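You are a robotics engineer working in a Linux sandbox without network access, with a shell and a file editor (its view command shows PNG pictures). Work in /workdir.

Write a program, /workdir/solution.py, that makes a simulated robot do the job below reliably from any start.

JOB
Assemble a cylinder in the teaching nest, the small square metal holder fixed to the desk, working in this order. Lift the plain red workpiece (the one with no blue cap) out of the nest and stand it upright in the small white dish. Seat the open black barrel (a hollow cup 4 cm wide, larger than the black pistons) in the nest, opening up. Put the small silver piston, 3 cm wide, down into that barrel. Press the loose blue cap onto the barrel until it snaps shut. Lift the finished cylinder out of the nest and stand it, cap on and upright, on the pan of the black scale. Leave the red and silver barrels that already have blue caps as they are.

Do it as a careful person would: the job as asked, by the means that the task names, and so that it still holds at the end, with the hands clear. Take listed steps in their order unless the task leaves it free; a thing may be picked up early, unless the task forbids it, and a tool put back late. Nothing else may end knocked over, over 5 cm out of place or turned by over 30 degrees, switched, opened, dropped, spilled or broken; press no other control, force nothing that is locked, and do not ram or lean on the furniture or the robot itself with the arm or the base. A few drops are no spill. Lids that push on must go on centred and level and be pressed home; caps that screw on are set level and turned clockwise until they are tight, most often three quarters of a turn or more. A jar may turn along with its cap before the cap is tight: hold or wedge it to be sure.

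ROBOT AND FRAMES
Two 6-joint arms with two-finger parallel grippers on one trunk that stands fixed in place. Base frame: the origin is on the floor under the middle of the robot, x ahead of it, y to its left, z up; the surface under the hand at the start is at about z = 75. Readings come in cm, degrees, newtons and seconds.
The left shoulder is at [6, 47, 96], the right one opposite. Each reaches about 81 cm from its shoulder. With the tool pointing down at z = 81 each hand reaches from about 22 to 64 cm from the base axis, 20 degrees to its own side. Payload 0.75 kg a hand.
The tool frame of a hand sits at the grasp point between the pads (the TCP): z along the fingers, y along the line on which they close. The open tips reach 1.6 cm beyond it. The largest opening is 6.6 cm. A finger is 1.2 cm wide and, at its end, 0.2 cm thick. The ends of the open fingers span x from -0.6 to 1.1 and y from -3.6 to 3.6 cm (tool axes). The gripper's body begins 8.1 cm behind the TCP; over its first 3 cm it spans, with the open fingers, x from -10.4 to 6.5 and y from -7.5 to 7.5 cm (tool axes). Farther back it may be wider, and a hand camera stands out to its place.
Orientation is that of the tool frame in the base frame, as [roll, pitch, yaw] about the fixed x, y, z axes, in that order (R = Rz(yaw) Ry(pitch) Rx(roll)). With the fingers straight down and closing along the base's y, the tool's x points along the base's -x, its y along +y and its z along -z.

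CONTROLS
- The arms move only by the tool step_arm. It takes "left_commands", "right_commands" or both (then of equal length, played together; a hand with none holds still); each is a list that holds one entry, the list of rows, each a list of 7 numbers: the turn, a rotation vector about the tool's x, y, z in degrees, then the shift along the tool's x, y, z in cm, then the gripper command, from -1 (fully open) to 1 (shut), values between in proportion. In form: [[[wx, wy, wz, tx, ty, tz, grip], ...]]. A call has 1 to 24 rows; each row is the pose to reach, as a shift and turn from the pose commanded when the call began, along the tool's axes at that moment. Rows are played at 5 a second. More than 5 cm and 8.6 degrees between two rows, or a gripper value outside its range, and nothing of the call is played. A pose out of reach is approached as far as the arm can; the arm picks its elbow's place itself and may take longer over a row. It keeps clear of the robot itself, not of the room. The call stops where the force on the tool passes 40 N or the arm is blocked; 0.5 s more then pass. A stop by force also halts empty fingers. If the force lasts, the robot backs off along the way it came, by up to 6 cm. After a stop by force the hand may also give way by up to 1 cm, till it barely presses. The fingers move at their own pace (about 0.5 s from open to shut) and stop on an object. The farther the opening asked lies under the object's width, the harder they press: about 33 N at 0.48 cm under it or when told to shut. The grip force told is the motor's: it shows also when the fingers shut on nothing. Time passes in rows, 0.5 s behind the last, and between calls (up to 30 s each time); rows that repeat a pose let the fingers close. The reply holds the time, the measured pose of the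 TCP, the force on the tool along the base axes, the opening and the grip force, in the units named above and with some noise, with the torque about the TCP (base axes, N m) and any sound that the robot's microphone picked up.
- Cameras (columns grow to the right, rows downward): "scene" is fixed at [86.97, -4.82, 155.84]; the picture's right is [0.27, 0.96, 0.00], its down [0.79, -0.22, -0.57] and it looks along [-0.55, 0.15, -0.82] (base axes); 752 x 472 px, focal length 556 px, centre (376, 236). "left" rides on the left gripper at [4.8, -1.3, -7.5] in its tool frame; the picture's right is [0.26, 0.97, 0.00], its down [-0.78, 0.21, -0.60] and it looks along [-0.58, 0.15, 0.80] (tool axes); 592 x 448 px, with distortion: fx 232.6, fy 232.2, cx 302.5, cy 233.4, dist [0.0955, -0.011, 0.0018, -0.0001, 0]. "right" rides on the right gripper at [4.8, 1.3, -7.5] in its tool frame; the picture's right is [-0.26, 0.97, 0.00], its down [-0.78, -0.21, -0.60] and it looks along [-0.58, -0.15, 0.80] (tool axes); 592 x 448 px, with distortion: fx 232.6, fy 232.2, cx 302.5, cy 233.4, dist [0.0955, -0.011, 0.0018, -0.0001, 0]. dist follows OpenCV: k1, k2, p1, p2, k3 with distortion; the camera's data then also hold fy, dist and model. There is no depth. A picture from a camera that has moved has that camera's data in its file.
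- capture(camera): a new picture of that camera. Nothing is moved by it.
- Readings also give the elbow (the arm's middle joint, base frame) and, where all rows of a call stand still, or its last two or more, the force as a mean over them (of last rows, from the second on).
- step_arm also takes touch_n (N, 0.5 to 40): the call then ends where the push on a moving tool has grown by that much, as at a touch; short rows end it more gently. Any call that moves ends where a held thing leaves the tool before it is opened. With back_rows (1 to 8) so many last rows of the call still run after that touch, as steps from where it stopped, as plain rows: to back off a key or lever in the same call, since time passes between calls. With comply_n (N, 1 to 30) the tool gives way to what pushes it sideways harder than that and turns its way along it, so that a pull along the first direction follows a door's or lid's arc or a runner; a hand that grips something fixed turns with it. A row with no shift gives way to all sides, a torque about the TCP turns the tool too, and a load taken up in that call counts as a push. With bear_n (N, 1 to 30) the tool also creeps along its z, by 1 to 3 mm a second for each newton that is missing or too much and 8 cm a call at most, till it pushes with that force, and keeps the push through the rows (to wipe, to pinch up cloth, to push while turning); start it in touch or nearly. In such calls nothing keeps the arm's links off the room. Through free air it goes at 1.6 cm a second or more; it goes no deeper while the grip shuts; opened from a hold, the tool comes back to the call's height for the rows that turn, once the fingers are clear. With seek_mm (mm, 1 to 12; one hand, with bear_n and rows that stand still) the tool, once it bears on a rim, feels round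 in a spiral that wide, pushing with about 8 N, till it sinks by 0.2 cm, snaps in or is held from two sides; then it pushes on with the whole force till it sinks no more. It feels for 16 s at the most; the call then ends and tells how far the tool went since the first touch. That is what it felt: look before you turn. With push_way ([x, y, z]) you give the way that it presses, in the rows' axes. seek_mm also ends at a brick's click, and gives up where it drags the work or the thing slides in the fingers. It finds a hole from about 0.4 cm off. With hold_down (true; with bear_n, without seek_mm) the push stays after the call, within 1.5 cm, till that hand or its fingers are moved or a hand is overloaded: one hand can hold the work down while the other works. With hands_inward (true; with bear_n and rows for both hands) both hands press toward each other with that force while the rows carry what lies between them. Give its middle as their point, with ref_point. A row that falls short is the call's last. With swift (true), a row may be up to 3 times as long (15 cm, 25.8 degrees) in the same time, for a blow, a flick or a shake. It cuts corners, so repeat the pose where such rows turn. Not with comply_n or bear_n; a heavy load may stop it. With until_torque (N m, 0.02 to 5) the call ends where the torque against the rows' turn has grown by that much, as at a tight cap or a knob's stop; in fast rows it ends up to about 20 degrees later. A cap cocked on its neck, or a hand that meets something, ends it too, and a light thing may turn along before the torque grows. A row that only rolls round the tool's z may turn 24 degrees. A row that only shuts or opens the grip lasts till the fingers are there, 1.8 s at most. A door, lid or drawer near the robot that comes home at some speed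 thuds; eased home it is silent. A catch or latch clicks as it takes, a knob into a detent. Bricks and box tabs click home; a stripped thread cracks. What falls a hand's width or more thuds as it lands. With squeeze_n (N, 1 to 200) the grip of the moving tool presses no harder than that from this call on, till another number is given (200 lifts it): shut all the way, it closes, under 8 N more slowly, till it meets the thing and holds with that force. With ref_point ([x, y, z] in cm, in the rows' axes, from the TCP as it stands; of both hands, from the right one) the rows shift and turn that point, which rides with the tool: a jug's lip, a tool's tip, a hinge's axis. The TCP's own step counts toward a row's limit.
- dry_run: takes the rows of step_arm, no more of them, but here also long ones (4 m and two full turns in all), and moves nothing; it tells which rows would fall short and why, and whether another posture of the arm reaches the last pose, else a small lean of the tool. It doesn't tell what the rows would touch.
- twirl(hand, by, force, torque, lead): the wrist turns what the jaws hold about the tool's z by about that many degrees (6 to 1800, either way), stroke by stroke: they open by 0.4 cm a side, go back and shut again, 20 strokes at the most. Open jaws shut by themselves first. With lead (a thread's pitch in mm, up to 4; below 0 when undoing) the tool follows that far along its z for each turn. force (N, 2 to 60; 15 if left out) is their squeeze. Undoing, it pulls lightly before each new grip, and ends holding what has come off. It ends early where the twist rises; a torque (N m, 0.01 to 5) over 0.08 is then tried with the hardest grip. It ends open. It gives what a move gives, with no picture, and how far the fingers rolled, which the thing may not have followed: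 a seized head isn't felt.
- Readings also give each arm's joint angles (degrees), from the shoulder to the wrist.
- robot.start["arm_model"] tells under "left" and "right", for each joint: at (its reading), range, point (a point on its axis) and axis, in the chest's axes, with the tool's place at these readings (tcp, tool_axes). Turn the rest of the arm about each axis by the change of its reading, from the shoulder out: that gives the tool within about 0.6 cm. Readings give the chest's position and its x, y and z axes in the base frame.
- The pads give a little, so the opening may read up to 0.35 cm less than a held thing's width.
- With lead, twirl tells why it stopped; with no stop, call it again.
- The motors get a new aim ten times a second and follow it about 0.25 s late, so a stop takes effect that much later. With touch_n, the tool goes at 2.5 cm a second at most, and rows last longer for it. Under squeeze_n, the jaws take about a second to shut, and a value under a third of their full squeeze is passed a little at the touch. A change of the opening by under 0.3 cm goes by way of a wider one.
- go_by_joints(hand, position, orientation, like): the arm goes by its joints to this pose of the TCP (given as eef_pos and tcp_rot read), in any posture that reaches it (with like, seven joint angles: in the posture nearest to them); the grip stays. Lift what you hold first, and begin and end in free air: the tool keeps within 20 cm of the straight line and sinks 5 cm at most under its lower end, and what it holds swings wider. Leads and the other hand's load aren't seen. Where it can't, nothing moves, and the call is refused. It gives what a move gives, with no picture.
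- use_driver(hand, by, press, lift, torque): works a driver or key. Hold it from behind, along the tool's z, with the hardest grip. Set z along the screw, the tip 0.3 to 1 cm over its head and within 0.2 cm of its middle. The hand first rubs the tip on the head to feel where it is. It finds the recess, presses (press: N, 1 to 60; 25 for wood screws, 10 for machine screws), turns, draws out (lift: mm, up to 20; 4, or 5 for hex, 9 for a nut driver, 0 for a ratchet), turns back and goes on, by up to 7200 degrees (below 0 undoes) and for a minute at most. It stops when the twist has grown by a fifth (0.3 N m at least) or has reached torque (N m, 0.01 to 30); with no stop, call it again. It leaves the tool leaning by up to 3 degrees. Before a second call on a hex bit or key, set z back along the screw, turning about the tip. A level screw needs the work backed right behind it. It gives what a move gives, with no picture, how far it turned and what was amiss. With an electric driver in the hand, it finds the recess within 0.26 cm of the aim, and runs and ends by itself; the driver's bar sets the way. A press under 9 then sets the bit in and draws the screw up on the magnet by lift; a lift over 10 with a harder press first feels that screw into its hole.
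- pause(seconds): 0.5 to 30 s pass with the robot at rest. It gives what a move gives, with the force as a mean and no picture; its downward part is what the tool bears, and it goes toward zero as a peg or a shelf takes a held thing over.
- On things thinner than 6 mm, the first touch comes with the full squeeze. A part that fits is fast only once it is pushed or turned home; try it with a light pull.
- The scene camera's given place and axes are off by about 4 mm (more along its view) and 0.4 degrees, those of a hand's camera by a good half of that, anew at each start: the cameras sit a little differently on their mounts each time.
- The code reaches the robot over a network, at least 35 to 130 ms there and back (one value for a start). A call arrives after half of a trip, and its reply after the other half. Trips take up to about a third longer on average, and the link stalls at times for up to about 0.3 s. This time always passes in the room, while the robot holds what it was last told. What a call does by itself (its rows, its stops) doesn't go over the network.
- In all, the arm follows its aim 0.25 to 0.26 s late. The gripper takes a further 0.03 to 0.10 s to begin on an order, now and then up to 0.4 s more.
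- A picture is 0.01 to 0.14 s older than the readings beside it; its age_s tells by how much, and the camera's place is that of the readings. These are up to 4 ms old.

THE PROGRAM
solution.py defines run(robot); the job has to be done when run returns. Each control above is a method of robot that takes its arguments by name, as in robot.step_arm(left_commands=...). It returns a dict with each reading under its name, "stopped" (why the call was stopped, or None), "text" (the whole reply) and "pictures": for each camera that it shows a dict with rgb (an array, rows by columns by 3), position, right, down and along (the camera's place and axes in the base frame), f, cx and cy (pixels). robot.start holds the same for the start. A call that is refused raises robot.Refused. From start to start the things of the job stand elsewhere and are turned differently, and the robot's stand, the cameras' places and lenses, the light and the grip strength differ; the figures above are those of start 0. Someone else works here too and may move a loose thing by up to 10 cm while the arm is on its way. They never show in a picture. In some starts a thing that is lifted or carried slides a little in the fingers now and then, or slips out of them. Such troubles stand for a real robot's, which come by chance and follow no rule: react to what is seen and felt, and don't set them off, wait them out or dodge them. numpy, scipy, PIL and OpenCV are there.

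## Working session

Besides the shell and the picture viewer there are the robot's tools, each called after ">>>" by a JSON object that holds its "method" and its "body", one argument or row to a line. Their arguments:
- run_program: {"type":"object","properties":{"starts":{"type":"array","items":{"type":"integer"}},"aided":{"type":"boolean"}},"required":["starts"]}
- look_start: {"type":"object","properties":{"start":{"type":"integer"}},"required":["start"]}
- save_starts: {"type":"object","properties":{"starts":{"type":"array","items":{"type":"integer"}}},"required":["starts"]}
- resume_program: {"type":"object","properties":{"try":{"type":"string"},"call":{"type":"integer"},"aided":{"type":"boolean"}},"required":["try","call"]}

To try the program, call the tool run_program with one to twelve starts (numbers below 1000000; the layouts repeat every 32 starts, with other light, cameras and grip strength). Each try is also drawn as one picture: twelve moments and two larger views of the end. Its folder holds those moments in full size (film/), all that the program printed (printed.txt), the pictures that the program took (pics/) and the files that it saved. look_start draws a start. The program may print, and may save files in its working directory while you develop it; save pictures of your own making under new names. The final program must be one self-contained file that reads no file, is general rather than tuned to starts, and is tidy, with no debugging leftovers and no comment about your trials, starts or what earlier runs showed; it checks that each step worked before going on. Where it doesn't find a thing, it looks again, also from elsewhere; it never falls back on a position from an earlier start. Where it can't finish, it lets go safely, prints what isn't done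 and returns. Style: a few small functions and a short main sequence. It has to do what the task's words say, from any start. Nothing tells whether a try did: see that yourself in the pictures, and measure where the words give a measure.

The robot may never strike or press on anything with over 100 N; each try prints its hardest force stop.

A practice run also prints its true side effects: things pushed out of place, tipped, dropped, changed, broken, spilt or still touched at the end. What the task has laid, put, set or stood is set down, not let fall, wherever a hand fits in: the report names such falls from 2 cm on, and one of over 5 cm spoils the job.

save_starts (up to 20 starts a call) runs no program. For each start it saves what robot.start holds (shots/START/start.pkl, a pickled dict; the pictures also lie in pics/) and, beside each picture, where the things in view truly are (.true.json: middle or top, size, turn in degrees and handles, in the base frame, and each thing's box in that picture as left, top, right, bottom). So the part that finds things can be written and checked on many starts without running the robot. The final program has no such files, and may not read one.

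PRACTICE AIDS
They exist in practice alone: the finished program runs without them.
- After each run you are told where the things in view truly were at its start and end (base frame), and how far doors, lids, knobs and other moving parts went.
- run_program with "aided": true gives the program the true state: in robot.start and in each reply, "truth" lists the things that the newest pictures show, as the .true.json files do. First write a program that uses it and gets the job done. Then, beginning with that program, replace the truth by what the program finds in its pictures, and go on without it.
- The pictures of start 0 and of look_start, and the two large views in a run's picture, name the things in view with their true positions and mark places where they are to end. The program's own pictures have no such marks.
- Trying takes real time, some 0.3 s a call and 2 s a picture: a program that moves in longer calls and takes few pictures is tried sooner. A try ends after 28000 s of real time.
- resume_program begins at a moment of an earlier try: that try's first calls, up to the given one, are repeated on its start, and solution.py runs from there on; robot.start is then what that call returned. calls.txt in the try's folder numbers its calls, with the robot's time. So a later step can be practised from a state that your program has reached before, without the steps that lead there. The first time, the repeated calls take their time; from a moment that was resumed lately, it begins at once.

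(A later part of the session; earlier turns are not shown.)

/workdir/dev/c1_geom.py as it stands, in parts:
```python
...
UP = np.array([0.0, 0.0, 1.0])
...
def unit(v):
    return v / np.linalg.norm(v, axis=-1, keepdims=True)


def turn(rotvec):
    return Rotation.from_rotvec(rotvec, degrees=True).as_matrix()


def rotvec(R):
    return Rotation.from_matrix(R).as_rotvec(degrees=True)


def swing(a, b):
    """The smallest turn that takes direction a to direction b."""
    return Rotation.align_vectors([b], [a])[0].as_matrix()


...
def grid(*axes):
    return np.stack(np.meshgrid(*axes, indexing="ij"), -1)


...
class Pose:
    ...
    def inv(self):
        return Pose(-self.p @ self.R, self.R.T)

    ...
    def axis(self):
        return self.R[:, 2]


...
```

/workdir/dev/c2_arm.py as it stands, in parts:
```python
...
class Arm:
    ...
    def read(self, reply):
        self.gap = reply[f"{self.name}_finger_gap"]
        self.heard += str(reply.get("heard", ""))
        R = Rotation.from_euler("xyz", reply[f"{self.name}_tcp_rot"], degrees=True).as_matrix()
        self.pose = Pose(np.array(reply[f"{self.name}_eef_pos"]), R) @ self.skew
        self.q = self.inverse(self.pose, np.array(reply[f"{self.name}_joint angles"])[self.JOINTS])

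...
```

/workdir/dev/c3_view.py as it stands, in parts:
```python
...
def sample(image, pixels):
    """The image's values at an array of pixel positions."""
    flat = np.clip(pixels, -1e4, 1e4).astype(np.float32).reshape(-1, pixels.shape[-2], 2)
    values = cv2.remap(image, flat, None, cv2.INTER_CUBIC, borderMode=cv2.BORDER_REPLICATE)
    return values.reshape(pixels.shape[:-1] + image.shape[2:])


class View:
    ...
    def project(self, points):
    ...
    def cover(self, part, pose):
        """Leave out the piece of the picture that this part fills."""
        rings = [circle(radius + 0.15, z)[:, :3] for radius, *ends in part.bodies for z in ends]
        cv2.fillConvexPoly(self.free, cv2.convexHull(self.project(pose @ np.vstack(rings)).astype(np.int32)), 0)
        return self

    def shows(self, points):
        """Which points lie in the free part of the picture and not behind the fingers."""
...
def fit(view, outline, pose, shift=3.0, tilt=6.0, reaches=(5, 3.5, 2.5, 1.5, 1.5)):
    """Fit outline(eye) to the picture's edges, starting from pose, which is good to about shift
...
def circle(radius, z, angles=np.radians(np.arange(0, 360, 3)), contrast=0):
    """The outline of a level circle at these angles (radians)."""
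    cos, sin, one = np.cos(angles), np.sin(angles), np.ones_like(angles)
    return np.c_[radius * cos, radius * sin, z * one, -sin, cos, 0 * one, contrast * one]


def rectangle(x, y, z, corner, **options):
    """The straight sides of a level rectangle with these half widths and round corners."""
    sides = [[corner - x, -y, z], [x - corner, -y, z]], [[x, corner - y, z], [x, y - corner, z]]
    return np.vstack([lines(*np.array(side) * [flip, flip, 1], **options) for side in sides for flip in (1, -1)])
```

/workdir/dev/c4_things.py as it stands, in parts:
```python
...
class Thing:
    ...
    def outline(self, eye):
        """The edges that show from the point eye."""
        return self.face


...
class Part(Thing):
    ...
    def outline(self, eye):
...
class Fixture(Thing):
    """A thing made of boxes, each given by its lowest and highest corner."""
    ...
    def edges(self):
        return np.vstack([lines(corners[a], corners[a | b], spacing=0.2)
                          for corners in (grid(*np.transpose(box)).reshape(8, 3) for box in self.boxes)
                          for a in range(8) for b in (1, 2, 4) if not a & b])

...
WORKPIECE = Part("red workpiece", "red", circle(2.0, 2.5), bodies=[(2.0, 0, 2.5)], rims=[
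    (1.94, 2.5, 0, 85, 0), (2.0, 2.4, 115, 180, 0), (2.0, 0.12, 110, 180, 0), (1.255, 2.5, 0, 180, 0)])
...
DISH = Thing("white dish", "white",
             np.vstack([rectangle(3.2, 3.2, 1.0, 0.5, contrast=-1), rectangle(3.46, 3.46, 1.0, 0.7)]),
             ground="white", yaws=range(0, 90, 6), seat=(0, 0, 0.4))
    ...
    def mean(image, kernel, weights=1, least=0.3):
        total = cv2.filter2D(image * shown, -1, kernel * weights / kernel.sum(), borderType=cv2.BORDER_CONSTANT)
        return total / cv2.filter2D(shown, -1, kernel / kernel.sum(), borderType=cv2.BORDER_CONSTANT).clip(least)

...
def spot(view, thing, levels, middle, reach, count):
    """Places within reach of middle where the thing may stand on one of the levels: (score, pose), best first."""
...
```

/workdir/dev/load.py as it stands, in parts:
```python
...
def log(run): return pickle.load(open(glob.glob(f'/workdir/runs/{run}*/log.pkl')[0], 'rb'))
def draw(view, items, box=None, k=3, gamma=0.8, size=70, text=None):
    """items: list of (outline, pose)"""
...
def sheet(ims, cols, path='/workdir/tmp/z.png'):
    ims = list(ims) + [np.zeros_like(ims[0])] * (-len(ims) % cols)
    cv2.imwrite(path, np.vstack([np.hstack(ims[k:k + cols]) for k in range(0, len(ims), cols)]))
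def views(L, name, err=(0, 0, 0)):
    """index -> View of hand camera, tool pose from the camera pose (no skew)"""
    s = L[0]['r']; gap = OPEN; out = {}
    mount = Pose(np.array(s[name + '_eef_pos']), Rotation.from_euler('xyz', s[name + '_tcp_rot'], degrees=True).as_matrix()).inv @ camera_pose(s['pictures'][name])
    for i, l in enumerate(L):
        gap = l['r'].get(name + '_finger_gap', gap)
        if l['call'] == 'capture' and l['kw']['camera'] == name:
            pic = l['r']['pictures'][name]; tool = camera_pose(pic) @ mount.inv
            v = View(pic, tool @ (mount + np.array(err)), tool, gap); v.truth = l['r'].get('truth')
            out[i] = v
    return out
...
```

View /workdir/tmp/z.png

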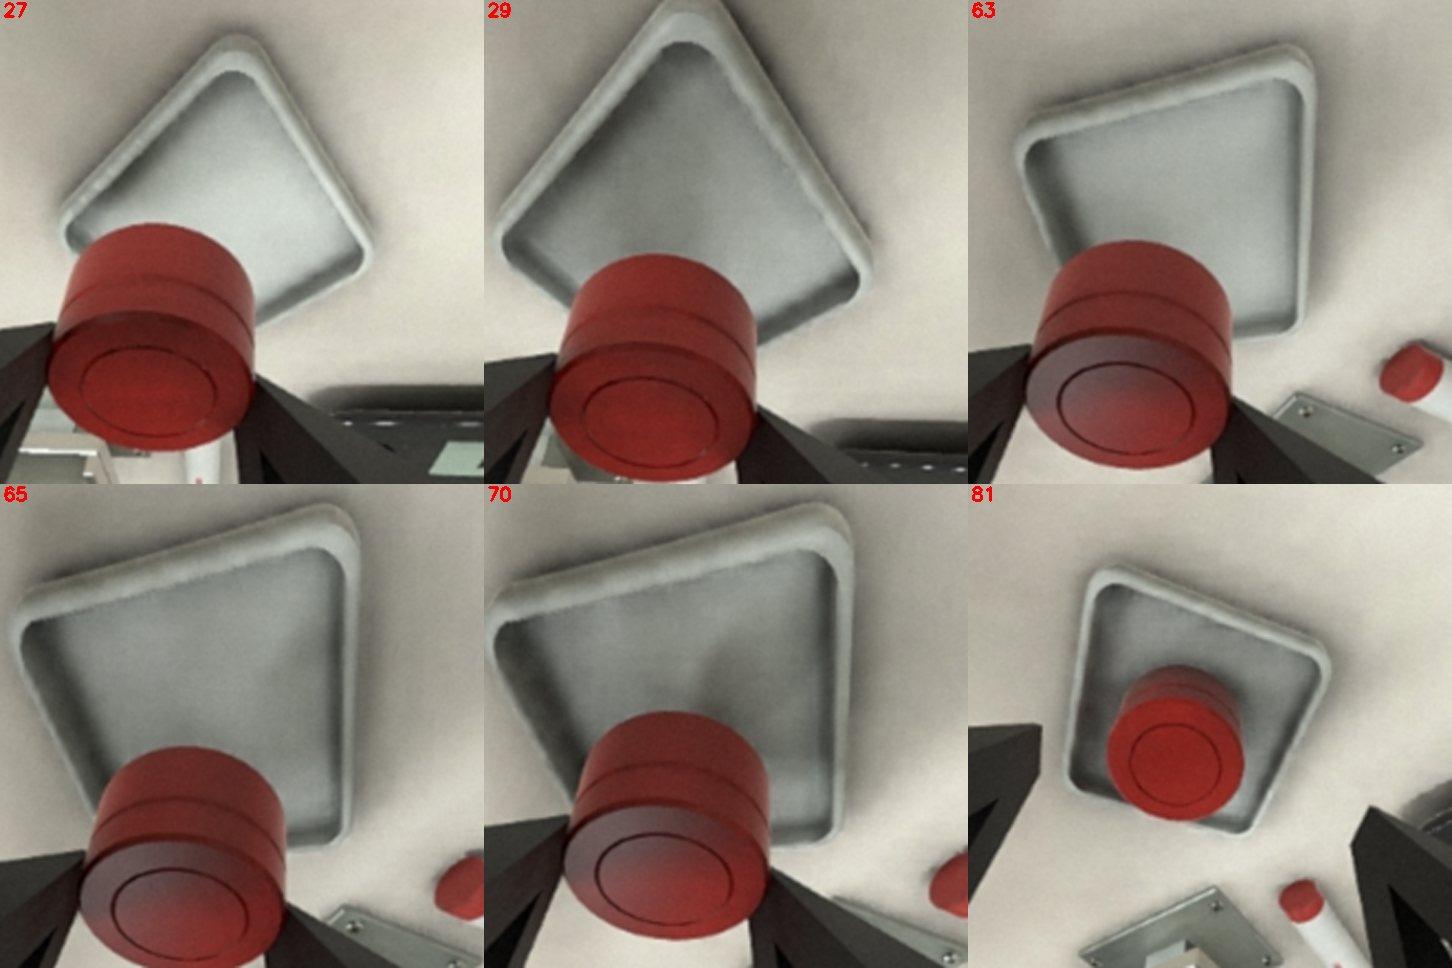

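```bash
cd /workdir && cat > tmp/i2.py <<'E'
exec(open('dev/load.py').read())
L=log('007'); V=views(L,'left',(-.13,-.25,.40))
def rr(a,z,r,contrast):
    arcs=[circle(r,z,np.radians(np.arange(8,90,15)+90*k),contrast)+np.r_[(a-r)*np.array(s),0,0,0,0,0] for k,s in enumerate([(1,1),(-1,1),(-1,-1),(1,-1)])]
    return np.vstack([rectangle(a,a,z,r,contrast=contrast)]+arcs)
v=V[81]
pl=spot(v,WORKPIECE,[75,75.4],np.array([38.7,11,75]),3,3); w,s=fit(v,WORKPIECE.outline,pl[0][1]); print('wp',w.p,np.degrees(w.axis[:2]),s)
v.cover(WORKPIECE,w)
g=spot(v,DISH,[w.p[2]-.2],w.p,3,1)[0][1]; print(g.p,rotvec(g.R))
for a in (3.0,3.1,3.2,3.3):
  for r in (.4,.6,.8):
    p,s=fit(v,lambda e:rr(a,1.2,r,-1),g); print(a,r,(w.inv@p).p,np.degrees((w.inv@p).axis[:2]),round(s,2))
E
python3 tmp/i2.py
```

```text
wp [38.65  9.84 74.66] [1.65 1.56] 0.7921672903803492
[39.19 10.75 74.46] [ 0.  0. 42.]
3.0 0.4 [-0.13  1.07  0.83] [-0.1   0.63] 0.46
3.0 0.6 [-0.13  1.09  0.84] [-0.    0.48] 0.48
3.0 0.8 [-0.24  1.13  1.01] [ 1.   -0.48] 0.47
3.1 0.4 [-0.02  0.97  0.51] [ 0.84 -0.13] 0.46
3.1 0.6 [0.01 0.97 0.47] [ 0.24 -0.16] 0.47
3.1 0.8 [-0.08  1.01  0.63] [ 1.3  -0.96] 0.47
3.2 0.4 [0.16 0.99 0.29] [ 1.77 -1.54] 0.46
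3.2 0.6 [0.15 0.99 0.29] [ 1.82 -1.53] 0.48
3.2 0.8 [0.24 0.96 0.15] [ 0.74 -1.23] 0.47
3.3 0.4 [ 0.35  0.86 -0.15] [ 1.67 -1.67] 0.47
3.3 0.6 [ 0.35  0.86 -0.16] [ 1.7  -1.56] 0.48
3.3 0.8 [ 0.39  0.85 -0.23] [ 1.2  -1.45] 0.48
```

```bash
cd /workdir && cat > tmp/i3.py <<'E'
exec(open('tmp/i2.py').read().split('for a in')[0])
ims=[]
o=lambda e:rr(3.3,1.2,.6,-1)
for i,g0 in ((81,g.p),(63,[39.34,10.94,75.16]),(70,[39.3,11.4,75.2])):
    v=V[i]
    if i!=81: v.cover(WORKPIECE,v.tool@Pose(np.array([1.2,0,3.14]),swing(UP,unit(np.array([-.37,0,-.93])))))
    gg=spot(v,DISH,[74.4,74.8,75.2],np.array(g0),3,1)[0][1]
    p,s=fit(v,o,gg); print(i,p.p,np.degrees(p.axis[:2]),s,v.grain)
    ims.append(draw(v,[(o,p)],k=3,size=110))
    m=o(0); sh=v.shows(p@m[:,:3]); m=m[sh]
    f,n,t=v.edges(p@m[:,:3],m[:,3:6]@p.R.T,m[:,6:],2)
    print(t[::4].round(1)); print(((v.project(p@m[:,:3])-f)*n).sum(1)[::4].round(1))
sheet(ims,3)
E
python3 tmp/i3.py
```

```text
wp [38.65  9.84 74.66] [1.65 1.56] 0.7921672903803492
[39.19 10.75 74.46] [ 0.  0. 42.]
81 [39.01 10.69 74.45] [3.33 0.1 ] 0.48028979189939386 0.012200179
[1.  1.  1.  1.  0.  1.  1.  1.  1.  1.  1.  1.  1.  0.8 0.6 0.8 0.9 1.  0.9 1.  0.7 1.  0.  0.  0.  0.  0.  0.  0.  0.  0.  0.  0.6 0.  0.  1.  0.5]
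[ 0.1  0.2 -0.1 -0.5  1.3 -0.8 -0.2  0.1 -0.1 -0.1  0.1  0.   0.2  0.  -0.4  0.3  0.3 -1.6  0.1  0.7  0.2 -0.2  2.   2.   2.   2.   2.   2.   0.7  1.5  2.   2.   0.7  2.  -2.   0.4 -0.7]
63 [38.54 10.13 74.47] [1.4  3.04] 0.843000160813338 0.012839869
[1. 1. 1. 1. 1. 1. 1. 1. 1. 1. 1. 1. 1. 1. 1. 1. 1. 1. 1. 1. 1. 1. 1. 1. 1. 1. 1. 1.]
[-0.3 -0.2  0.   0.   0.1  0.3  0.2  0.2 -0.   0.   0.   0.1 -0.1  0.1  0.  -0.1  0.1  0.2  0.1  0.1  0.1  0.6  0.4 -0.4 -1.5 -1.4 -0.   0.1]
70 [38.95 11.21 75.23] [ 1.44 -4.55] 0.5219057295700995 0.012500463
[1.  0.9 1.  1.  1.  1.  1.  1.  1.  1.  0.7 0.9 0.7 0.9 0.5 0.8 0.7 0.7 0.5 0.  0.4 0.8 0.7 0.9 0.  0.  0.  1.  0.3 0.4]
[ 0.5 -0.   0.3 -0.2 -0.6  0.2  0.   0.2 -0.1  0.2  2.  -0.9 -1.2 -1.2  0.3 -1.1  0.6 -0.2 -1.7  2.  -0.3  0.  -1.3 -0.8  2.   2.  -0.4  0.2  0.3  1. ]
```

View /workdir/tmp/z.png

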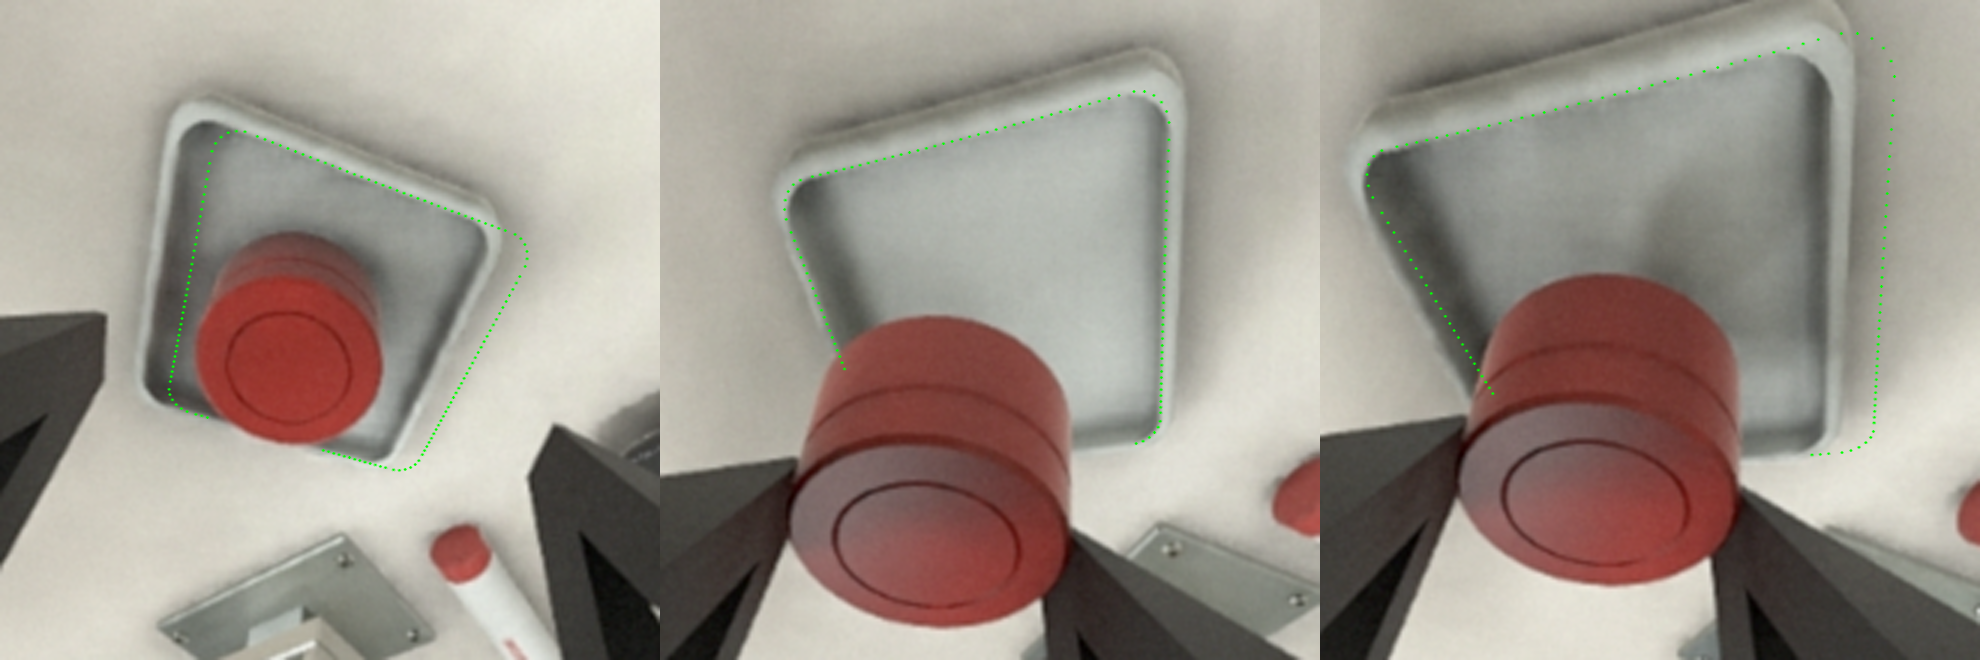

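```bash
cd /workdir && cat > tmp/i4.py <<'E'
exec(open('dev/load.py').read())
L=log('007'); V=views(L,'right',(-.22,-.10,.39))
L4=log('004'); V4=views(L4,'right',(-.11,-.04,-.16))
ims=[]
for v,i,g in [(V[i],i,[48.6,2.4,78.4]) for i in (106,220,223)]+[(V4[i],i,[48.5,-1.45,78.8]) for i in (49,51,20)]:
    c=v.project(np.array(g)+[0,0,-.5])
    x,y=(c-110).astype(int)
    im=cv2.copyMakeBorder(v.picture['rgb'],200,200,200,200,0)[y+200:y+420,x+200:x+420,::-1]
    im=cv2.resize(im,None,fx=2.6,fy=2.6,interpolation=cv2.INTER_CUBIC); cv2.putText(im,str(i),(3,16),0,.6,(0,0,255),2)
    ims.append(im)
sheet(ims,3)
E
python3 tmp/i4.py
```

```text
(no output)
```

View /workdir/tmp/z.png

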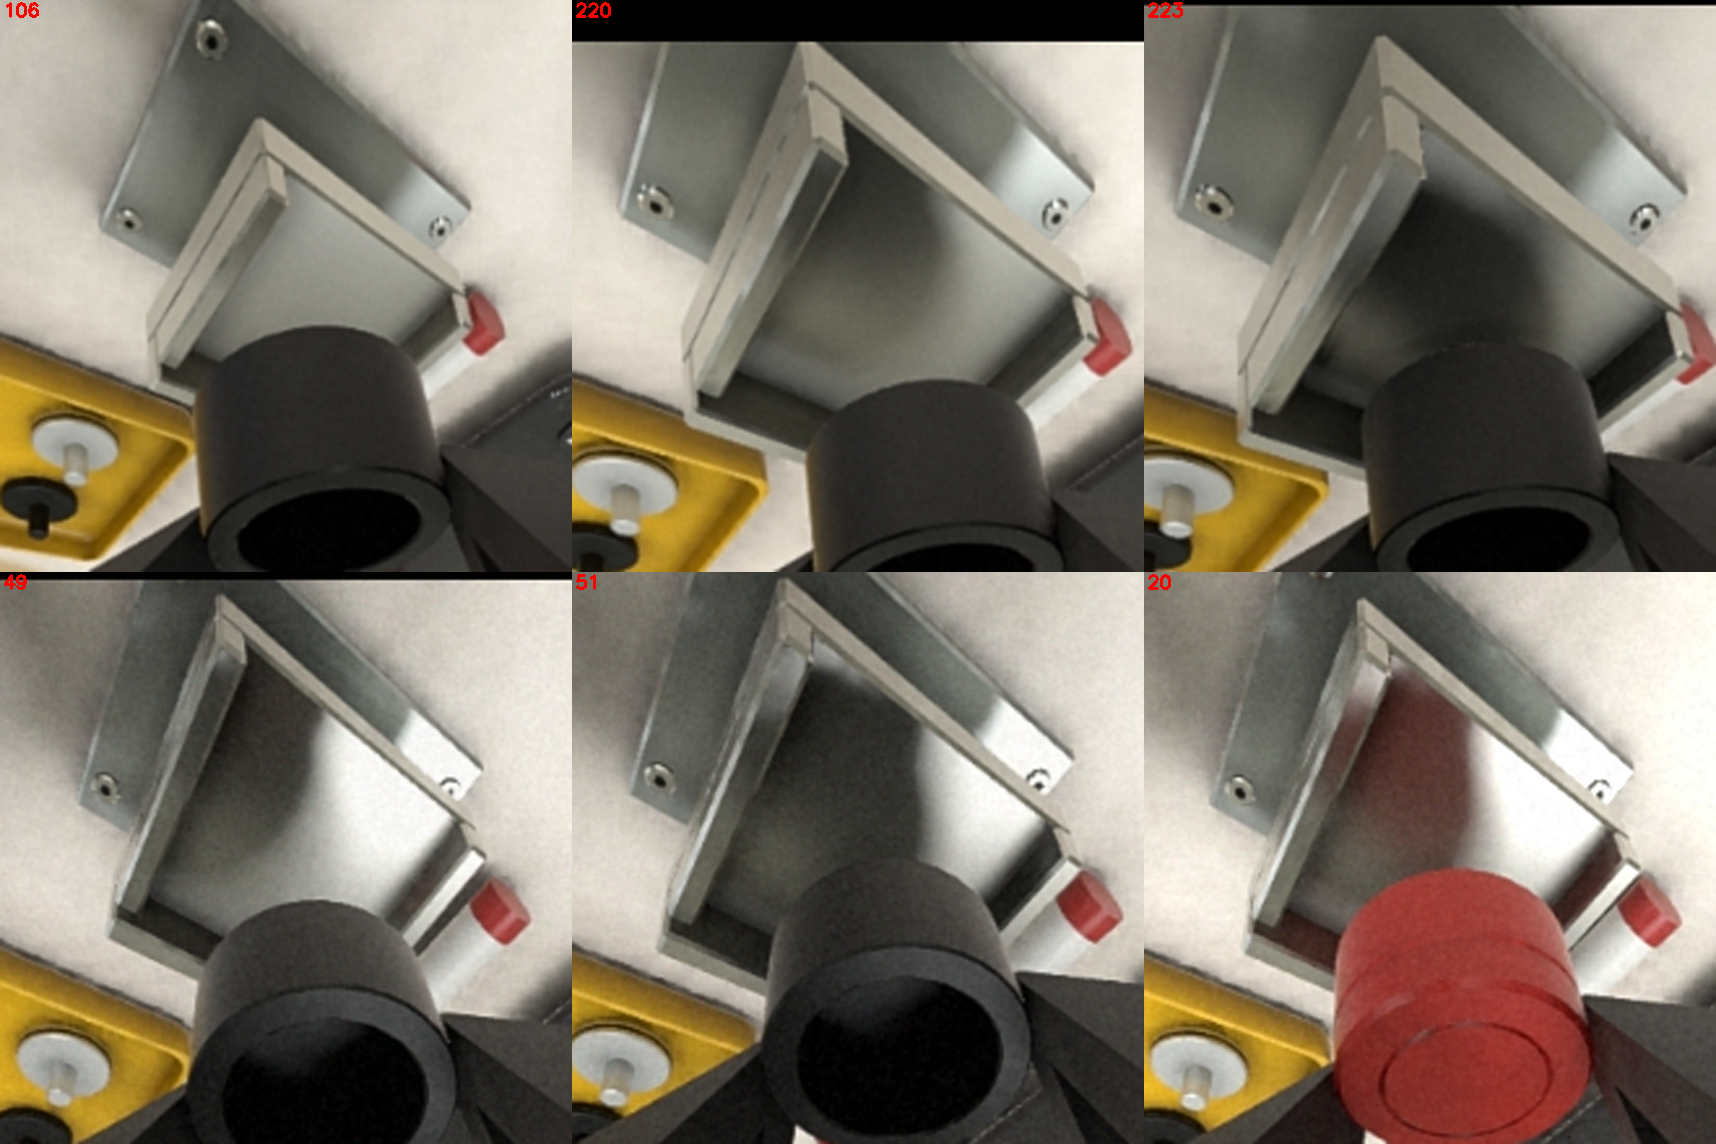

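```bash
cd /workdir && cat > tmp/i5.py <<'E'
exec(open('dev/load.py').read())
import warnings; warnings.simplefilter('ignore')
def align(view, outline, pose, span, step, width=2.0):
    marks = outline(pose.inv @ view.pose.p)
    marks = marks[view.shows(pose @ marks[:, :3])]
    marks = marks[::1+len(marks)//150]
    points, tangents, contrast = pose @ marks[:, :3], marks[:, 3:6] @ pose.R.T, marks[:, 6]
    along = unit(view.project(points + 0.01 * tangents) - view.project(points))
    normals = along[:, ::-1] * [1, -1]
    shifts = grid(*[np.arange(-s, s + 0.01, step) for s in np.broadcast_to(span, 3)]).reshape(-1, 1, 3)
    smooth = cv2.GaussianBlur(np.log(view.rgb.mean(2) + 0.1), (0, 0), width/1.5)
    g = np.dstack(np.gradient(smooth)[::-1]) * view.free[..., None]
    g = g / np.sqrt(np.linalg.norm(g, axis=2, keepdims=True)**2 + (0.03/width)**2)
    G = sample(g.astype(np.float32), view.project(points + shifts))
    a = (G * normals).sum(2); b = (G*along).sum(2)
    score = (np.where(contrast == 0, a*a, a*np.abs(a)*contrast) - b*b).mean(1)
    k = np.argmax(score)
    return pose + shifts[k, 0], score[k]
L=log('007'); V=views(L,'right',(-.22,-.10,.39))
L4=log('004'); V4=views(L4,'right',(-.11,-.04,-.16))
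def hp(p,a): return Pose(np.array(p),swing(UP,unit(np.array(a))))
def prep(v,h,skew):
    # apply skew
    S=Pose(np.zeros(3),turn(skew)); eye=v.tool.inv@v.pose; v.tool=v.tool@S; v.pose=v.tool@eye
    if h: v.cover(WORKPIECE,v.tool@h)
    return v
S=[]
for i,h in ((106,[1.51,0,2.73]),(183,[1.27,0,2.62]),(220,[1.43,0,2.65]),(223,[1.43,0,2.65])):
    S.append([prep(V[i],hp(h,[-.56,0,-.83]),[2,-1.8,-1.3]),Pose(np.array([48.7,2.6,74.6])),i])
heldW=hp([1.15,-.04,3.06],[-.37,.01,-.93]); heldB=hp([.99,-.06,2.76],[-.35,0,-.94])
for i,h in ((20,heldW),(51,heldB),(49,heldB),(33,None),(22,heldW)):
    S.append([prep(V4[i],h,[0,0,0]),Pose(np.array([48.5,-1.45,75])),i])
def mk(d):
    bx,by,bz,fx,fy,fb,wi,wt,wx,nx,ft,sy=d
    return Fixture('n','any',None,boxes=[[(-bx,-by,0),(bx,by,bz)],[(-fx,-fy,fb),(fx,fy,3.8)],[(-nx,-sy,3.8),(wx,-wi,wt)],[(-nx,wi,3.8),(wx,sy,wt)],[(wx,-fy,3.8),(fx,fy,ft)]])
d=np.array([3.0,3.92,.18,2.72,3,3.0,2.6,4.7,2.3,2.66,5.0,3.0])
if __name__=='__main__':
  o=mk(d).outline; ims=[]
  for v,g,i in S:
    t=time.time(); a,sc=align(v,o,g,1.2,.15); t=time.time()-t
    p,s=fit(v,o,a,.5,2); print(i,a.p,round(sc,2),p.p,rotvec(p.R),round(s,2),round(t,2))
    ims.append(draw(v,[(o,p)],k=2,size=120))
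  sheet(ims,4)
E
python3 tmp/i5.py
```

```text
106 [49.9   3.5  73.55] 0.61 [49.77  3.27 73.9 ] [-1.36 -0.06 -1.72] 0.61 0.25
183 [49.9  3.2 73.4] 0.6 [49.72  3.19 73.78] [ 1.86  0.49 -0.4 ] 0.54 0.17
220 [49.6  3.2 74. ] 0.57 [49.62  3.26 73.97] [ 1.06  0.23 -0.69] 0.52 0.11
223 [49.45  3.35 74.6 ] 0.57 [49.56  3.38 74.49] [ 0.04 -1.13 -1.06] 0.52 0.12
20 [48.5 -1.3 75. ] 0.66 [48.53 -1.4  75.02] [-1.14 -0.24 -1.92] 0.62 0.15
51 [48.8  -1.15 74.25] 0.62 [48.79 -1.1  74.1 ] [ 1.08  0.37 -1.37] 0.51 0.16
49 [48.5 -1.3 74.7] 0.66 [48.61 -1.43 74.93] [-1.31 -1.99 -1.99] 0.66 0.14
33 [47.45 -1.75 75.3 ] 0.72 [47.58 -1.83 75.22] [-0.18  0.9  -1.85] 0.7 0.12
22 [48.8 -1.9 74.7] 0.72 [48.15 -1.9  75.  ] [-0.42  0.03 -1.7 ] 0.65 0.16
```

View /workdir/tmp/z.png

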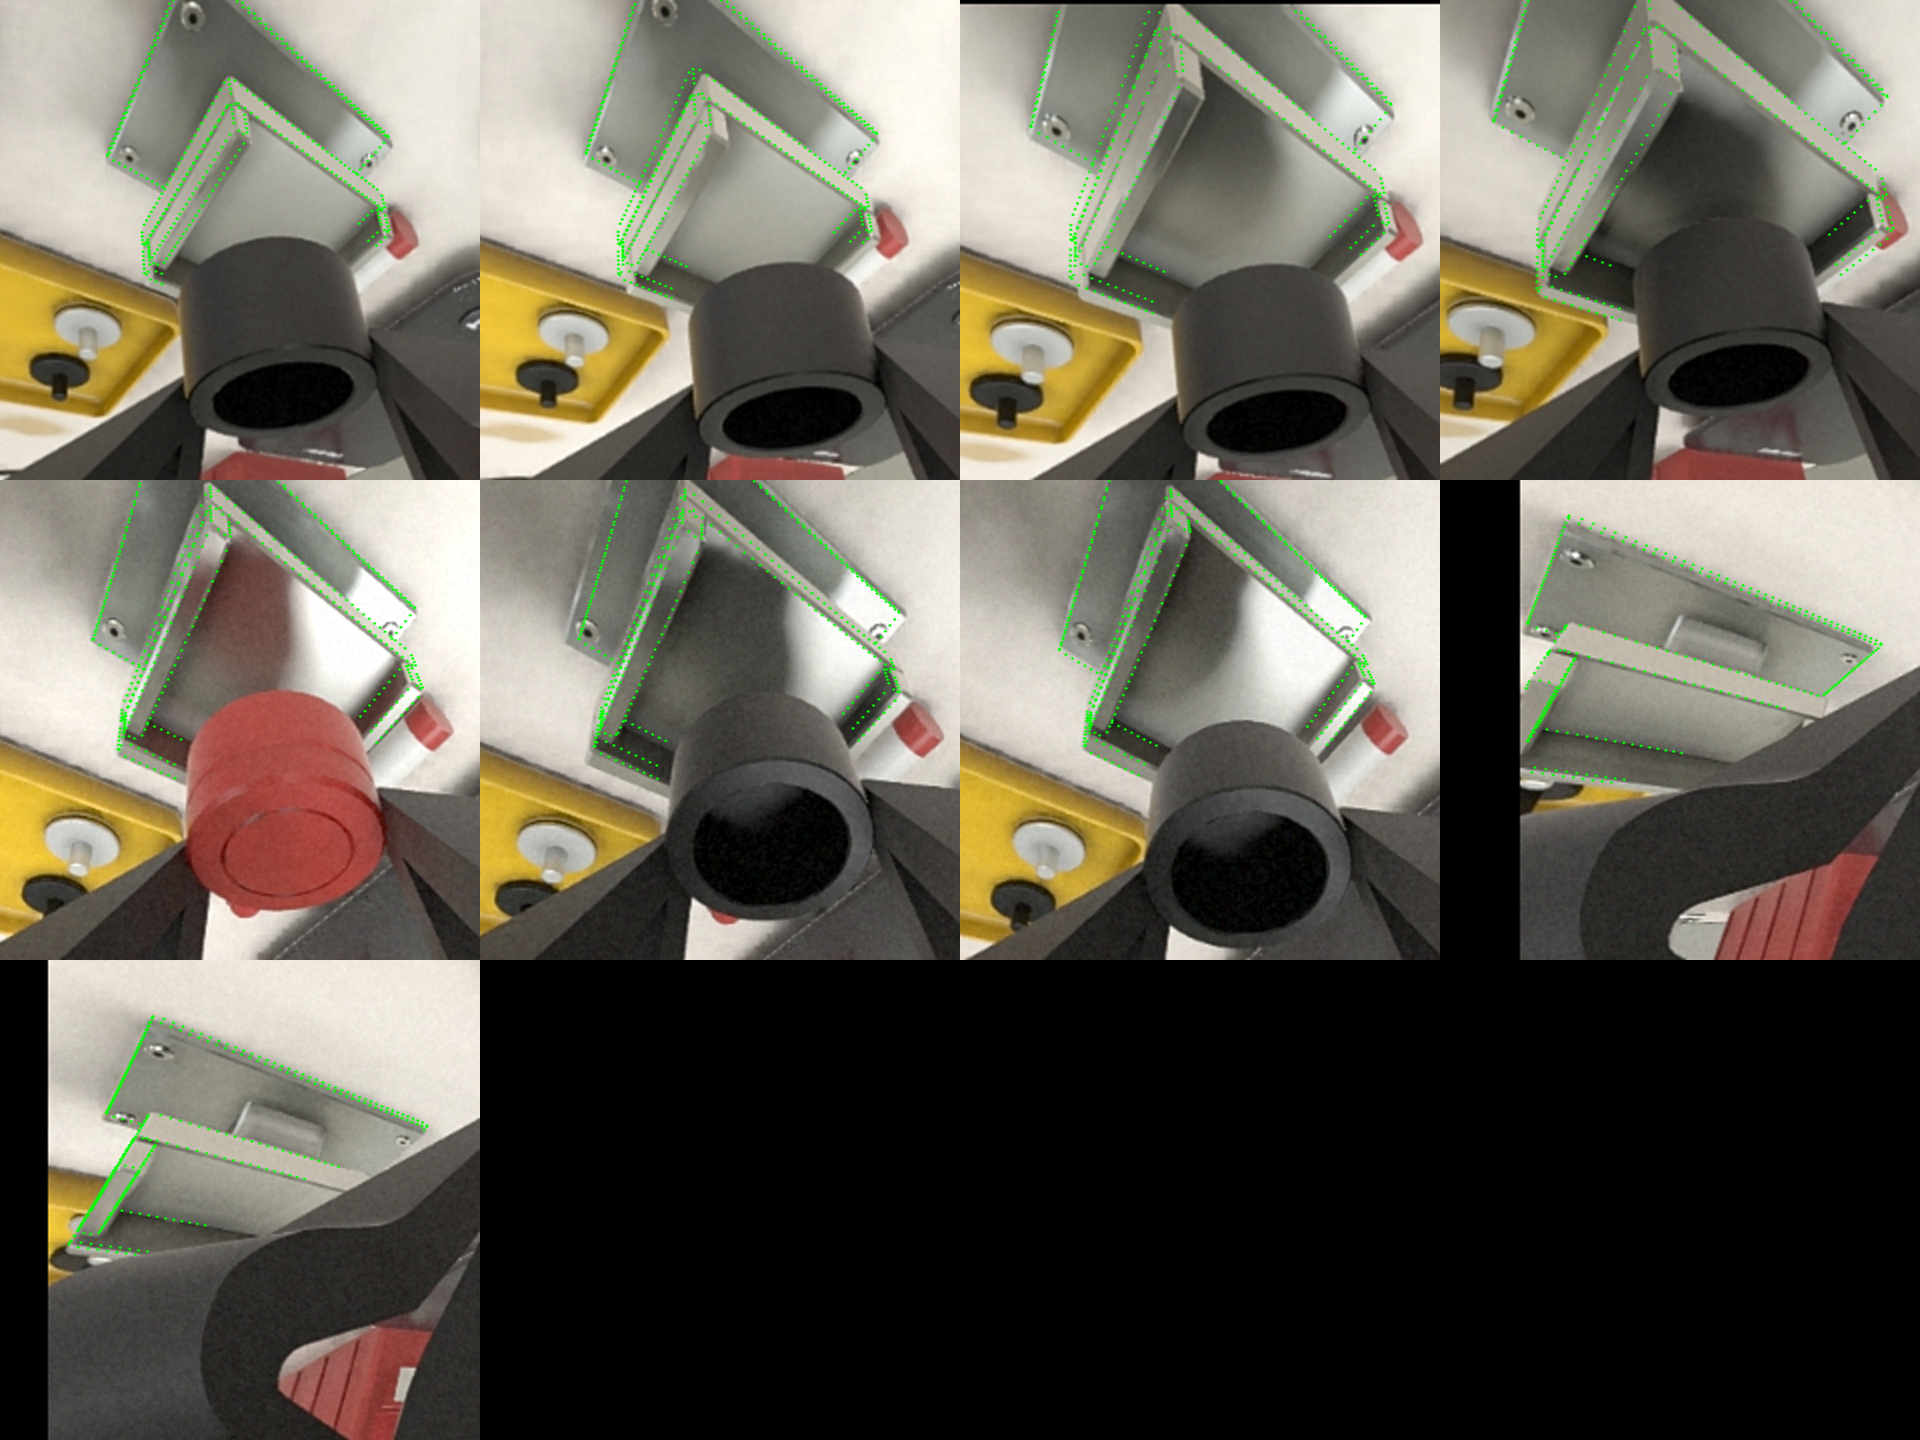

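```bash
cd /workdir && cat > tmp/i6.py <<'E'
exec(open('dev/load.py').read())
def crop(run,i,x,y,n=200,k=4.5):
    pic=list(log(run)[i]['r']['pictures'].values())[0]['rgb']
    im=cv2.copyMakeBorder(pic,200,200,200,200,0)[y+200:y+200+n,x+200:x+200+n,::-1]
    im=cv2.resize(im,None,fx=k,fy=k,interpolation=cv2.INTER_CUBIC); cv2.putText(im,f'{run} {i} {x} {y}',(3,16),0,.6,(0,0,255),2)
    return im
a=sys.argv[1:]
sheet([crop(a[j],int(a[j+1]),int(a[j+2]),int(a[j+3]),225,4) for j in range(0,len(a),4)],2)
E
python3 - <<'E'
exec(open('/workdir/dev/load.py').read())
for run,h,ids,N in (('007','right',(106,220,223,258),[48.6,2.6,78]),('007','left',(14,16,235,445),[48.5,3.5,78]),('004','right',(5,33,51),[48.5,-1.45,78])):
    V=views(log(run),h)
    for i in ids:
        if i in V: print(run,i,(V[i].project(np.array(N))-112).round())
E
```

```text
007 106 [176.   5.]
007 220 [162. -11.]
007 223 [169.   4.]
007 14 [210.  22.]
007 16 [202.   8.]
007 235 [204.  17.]
007 445 [208.  12.]
004 5 [181. -11.]
004 33 [-22. 128.]
004 51 [174.  11.]
```

```bash
cd /workdir && python3 tmp/i6.py 007 106 165 0 007 223 160 0 007 14 200 0 007 445 200 0
```

```text
(no output)
```

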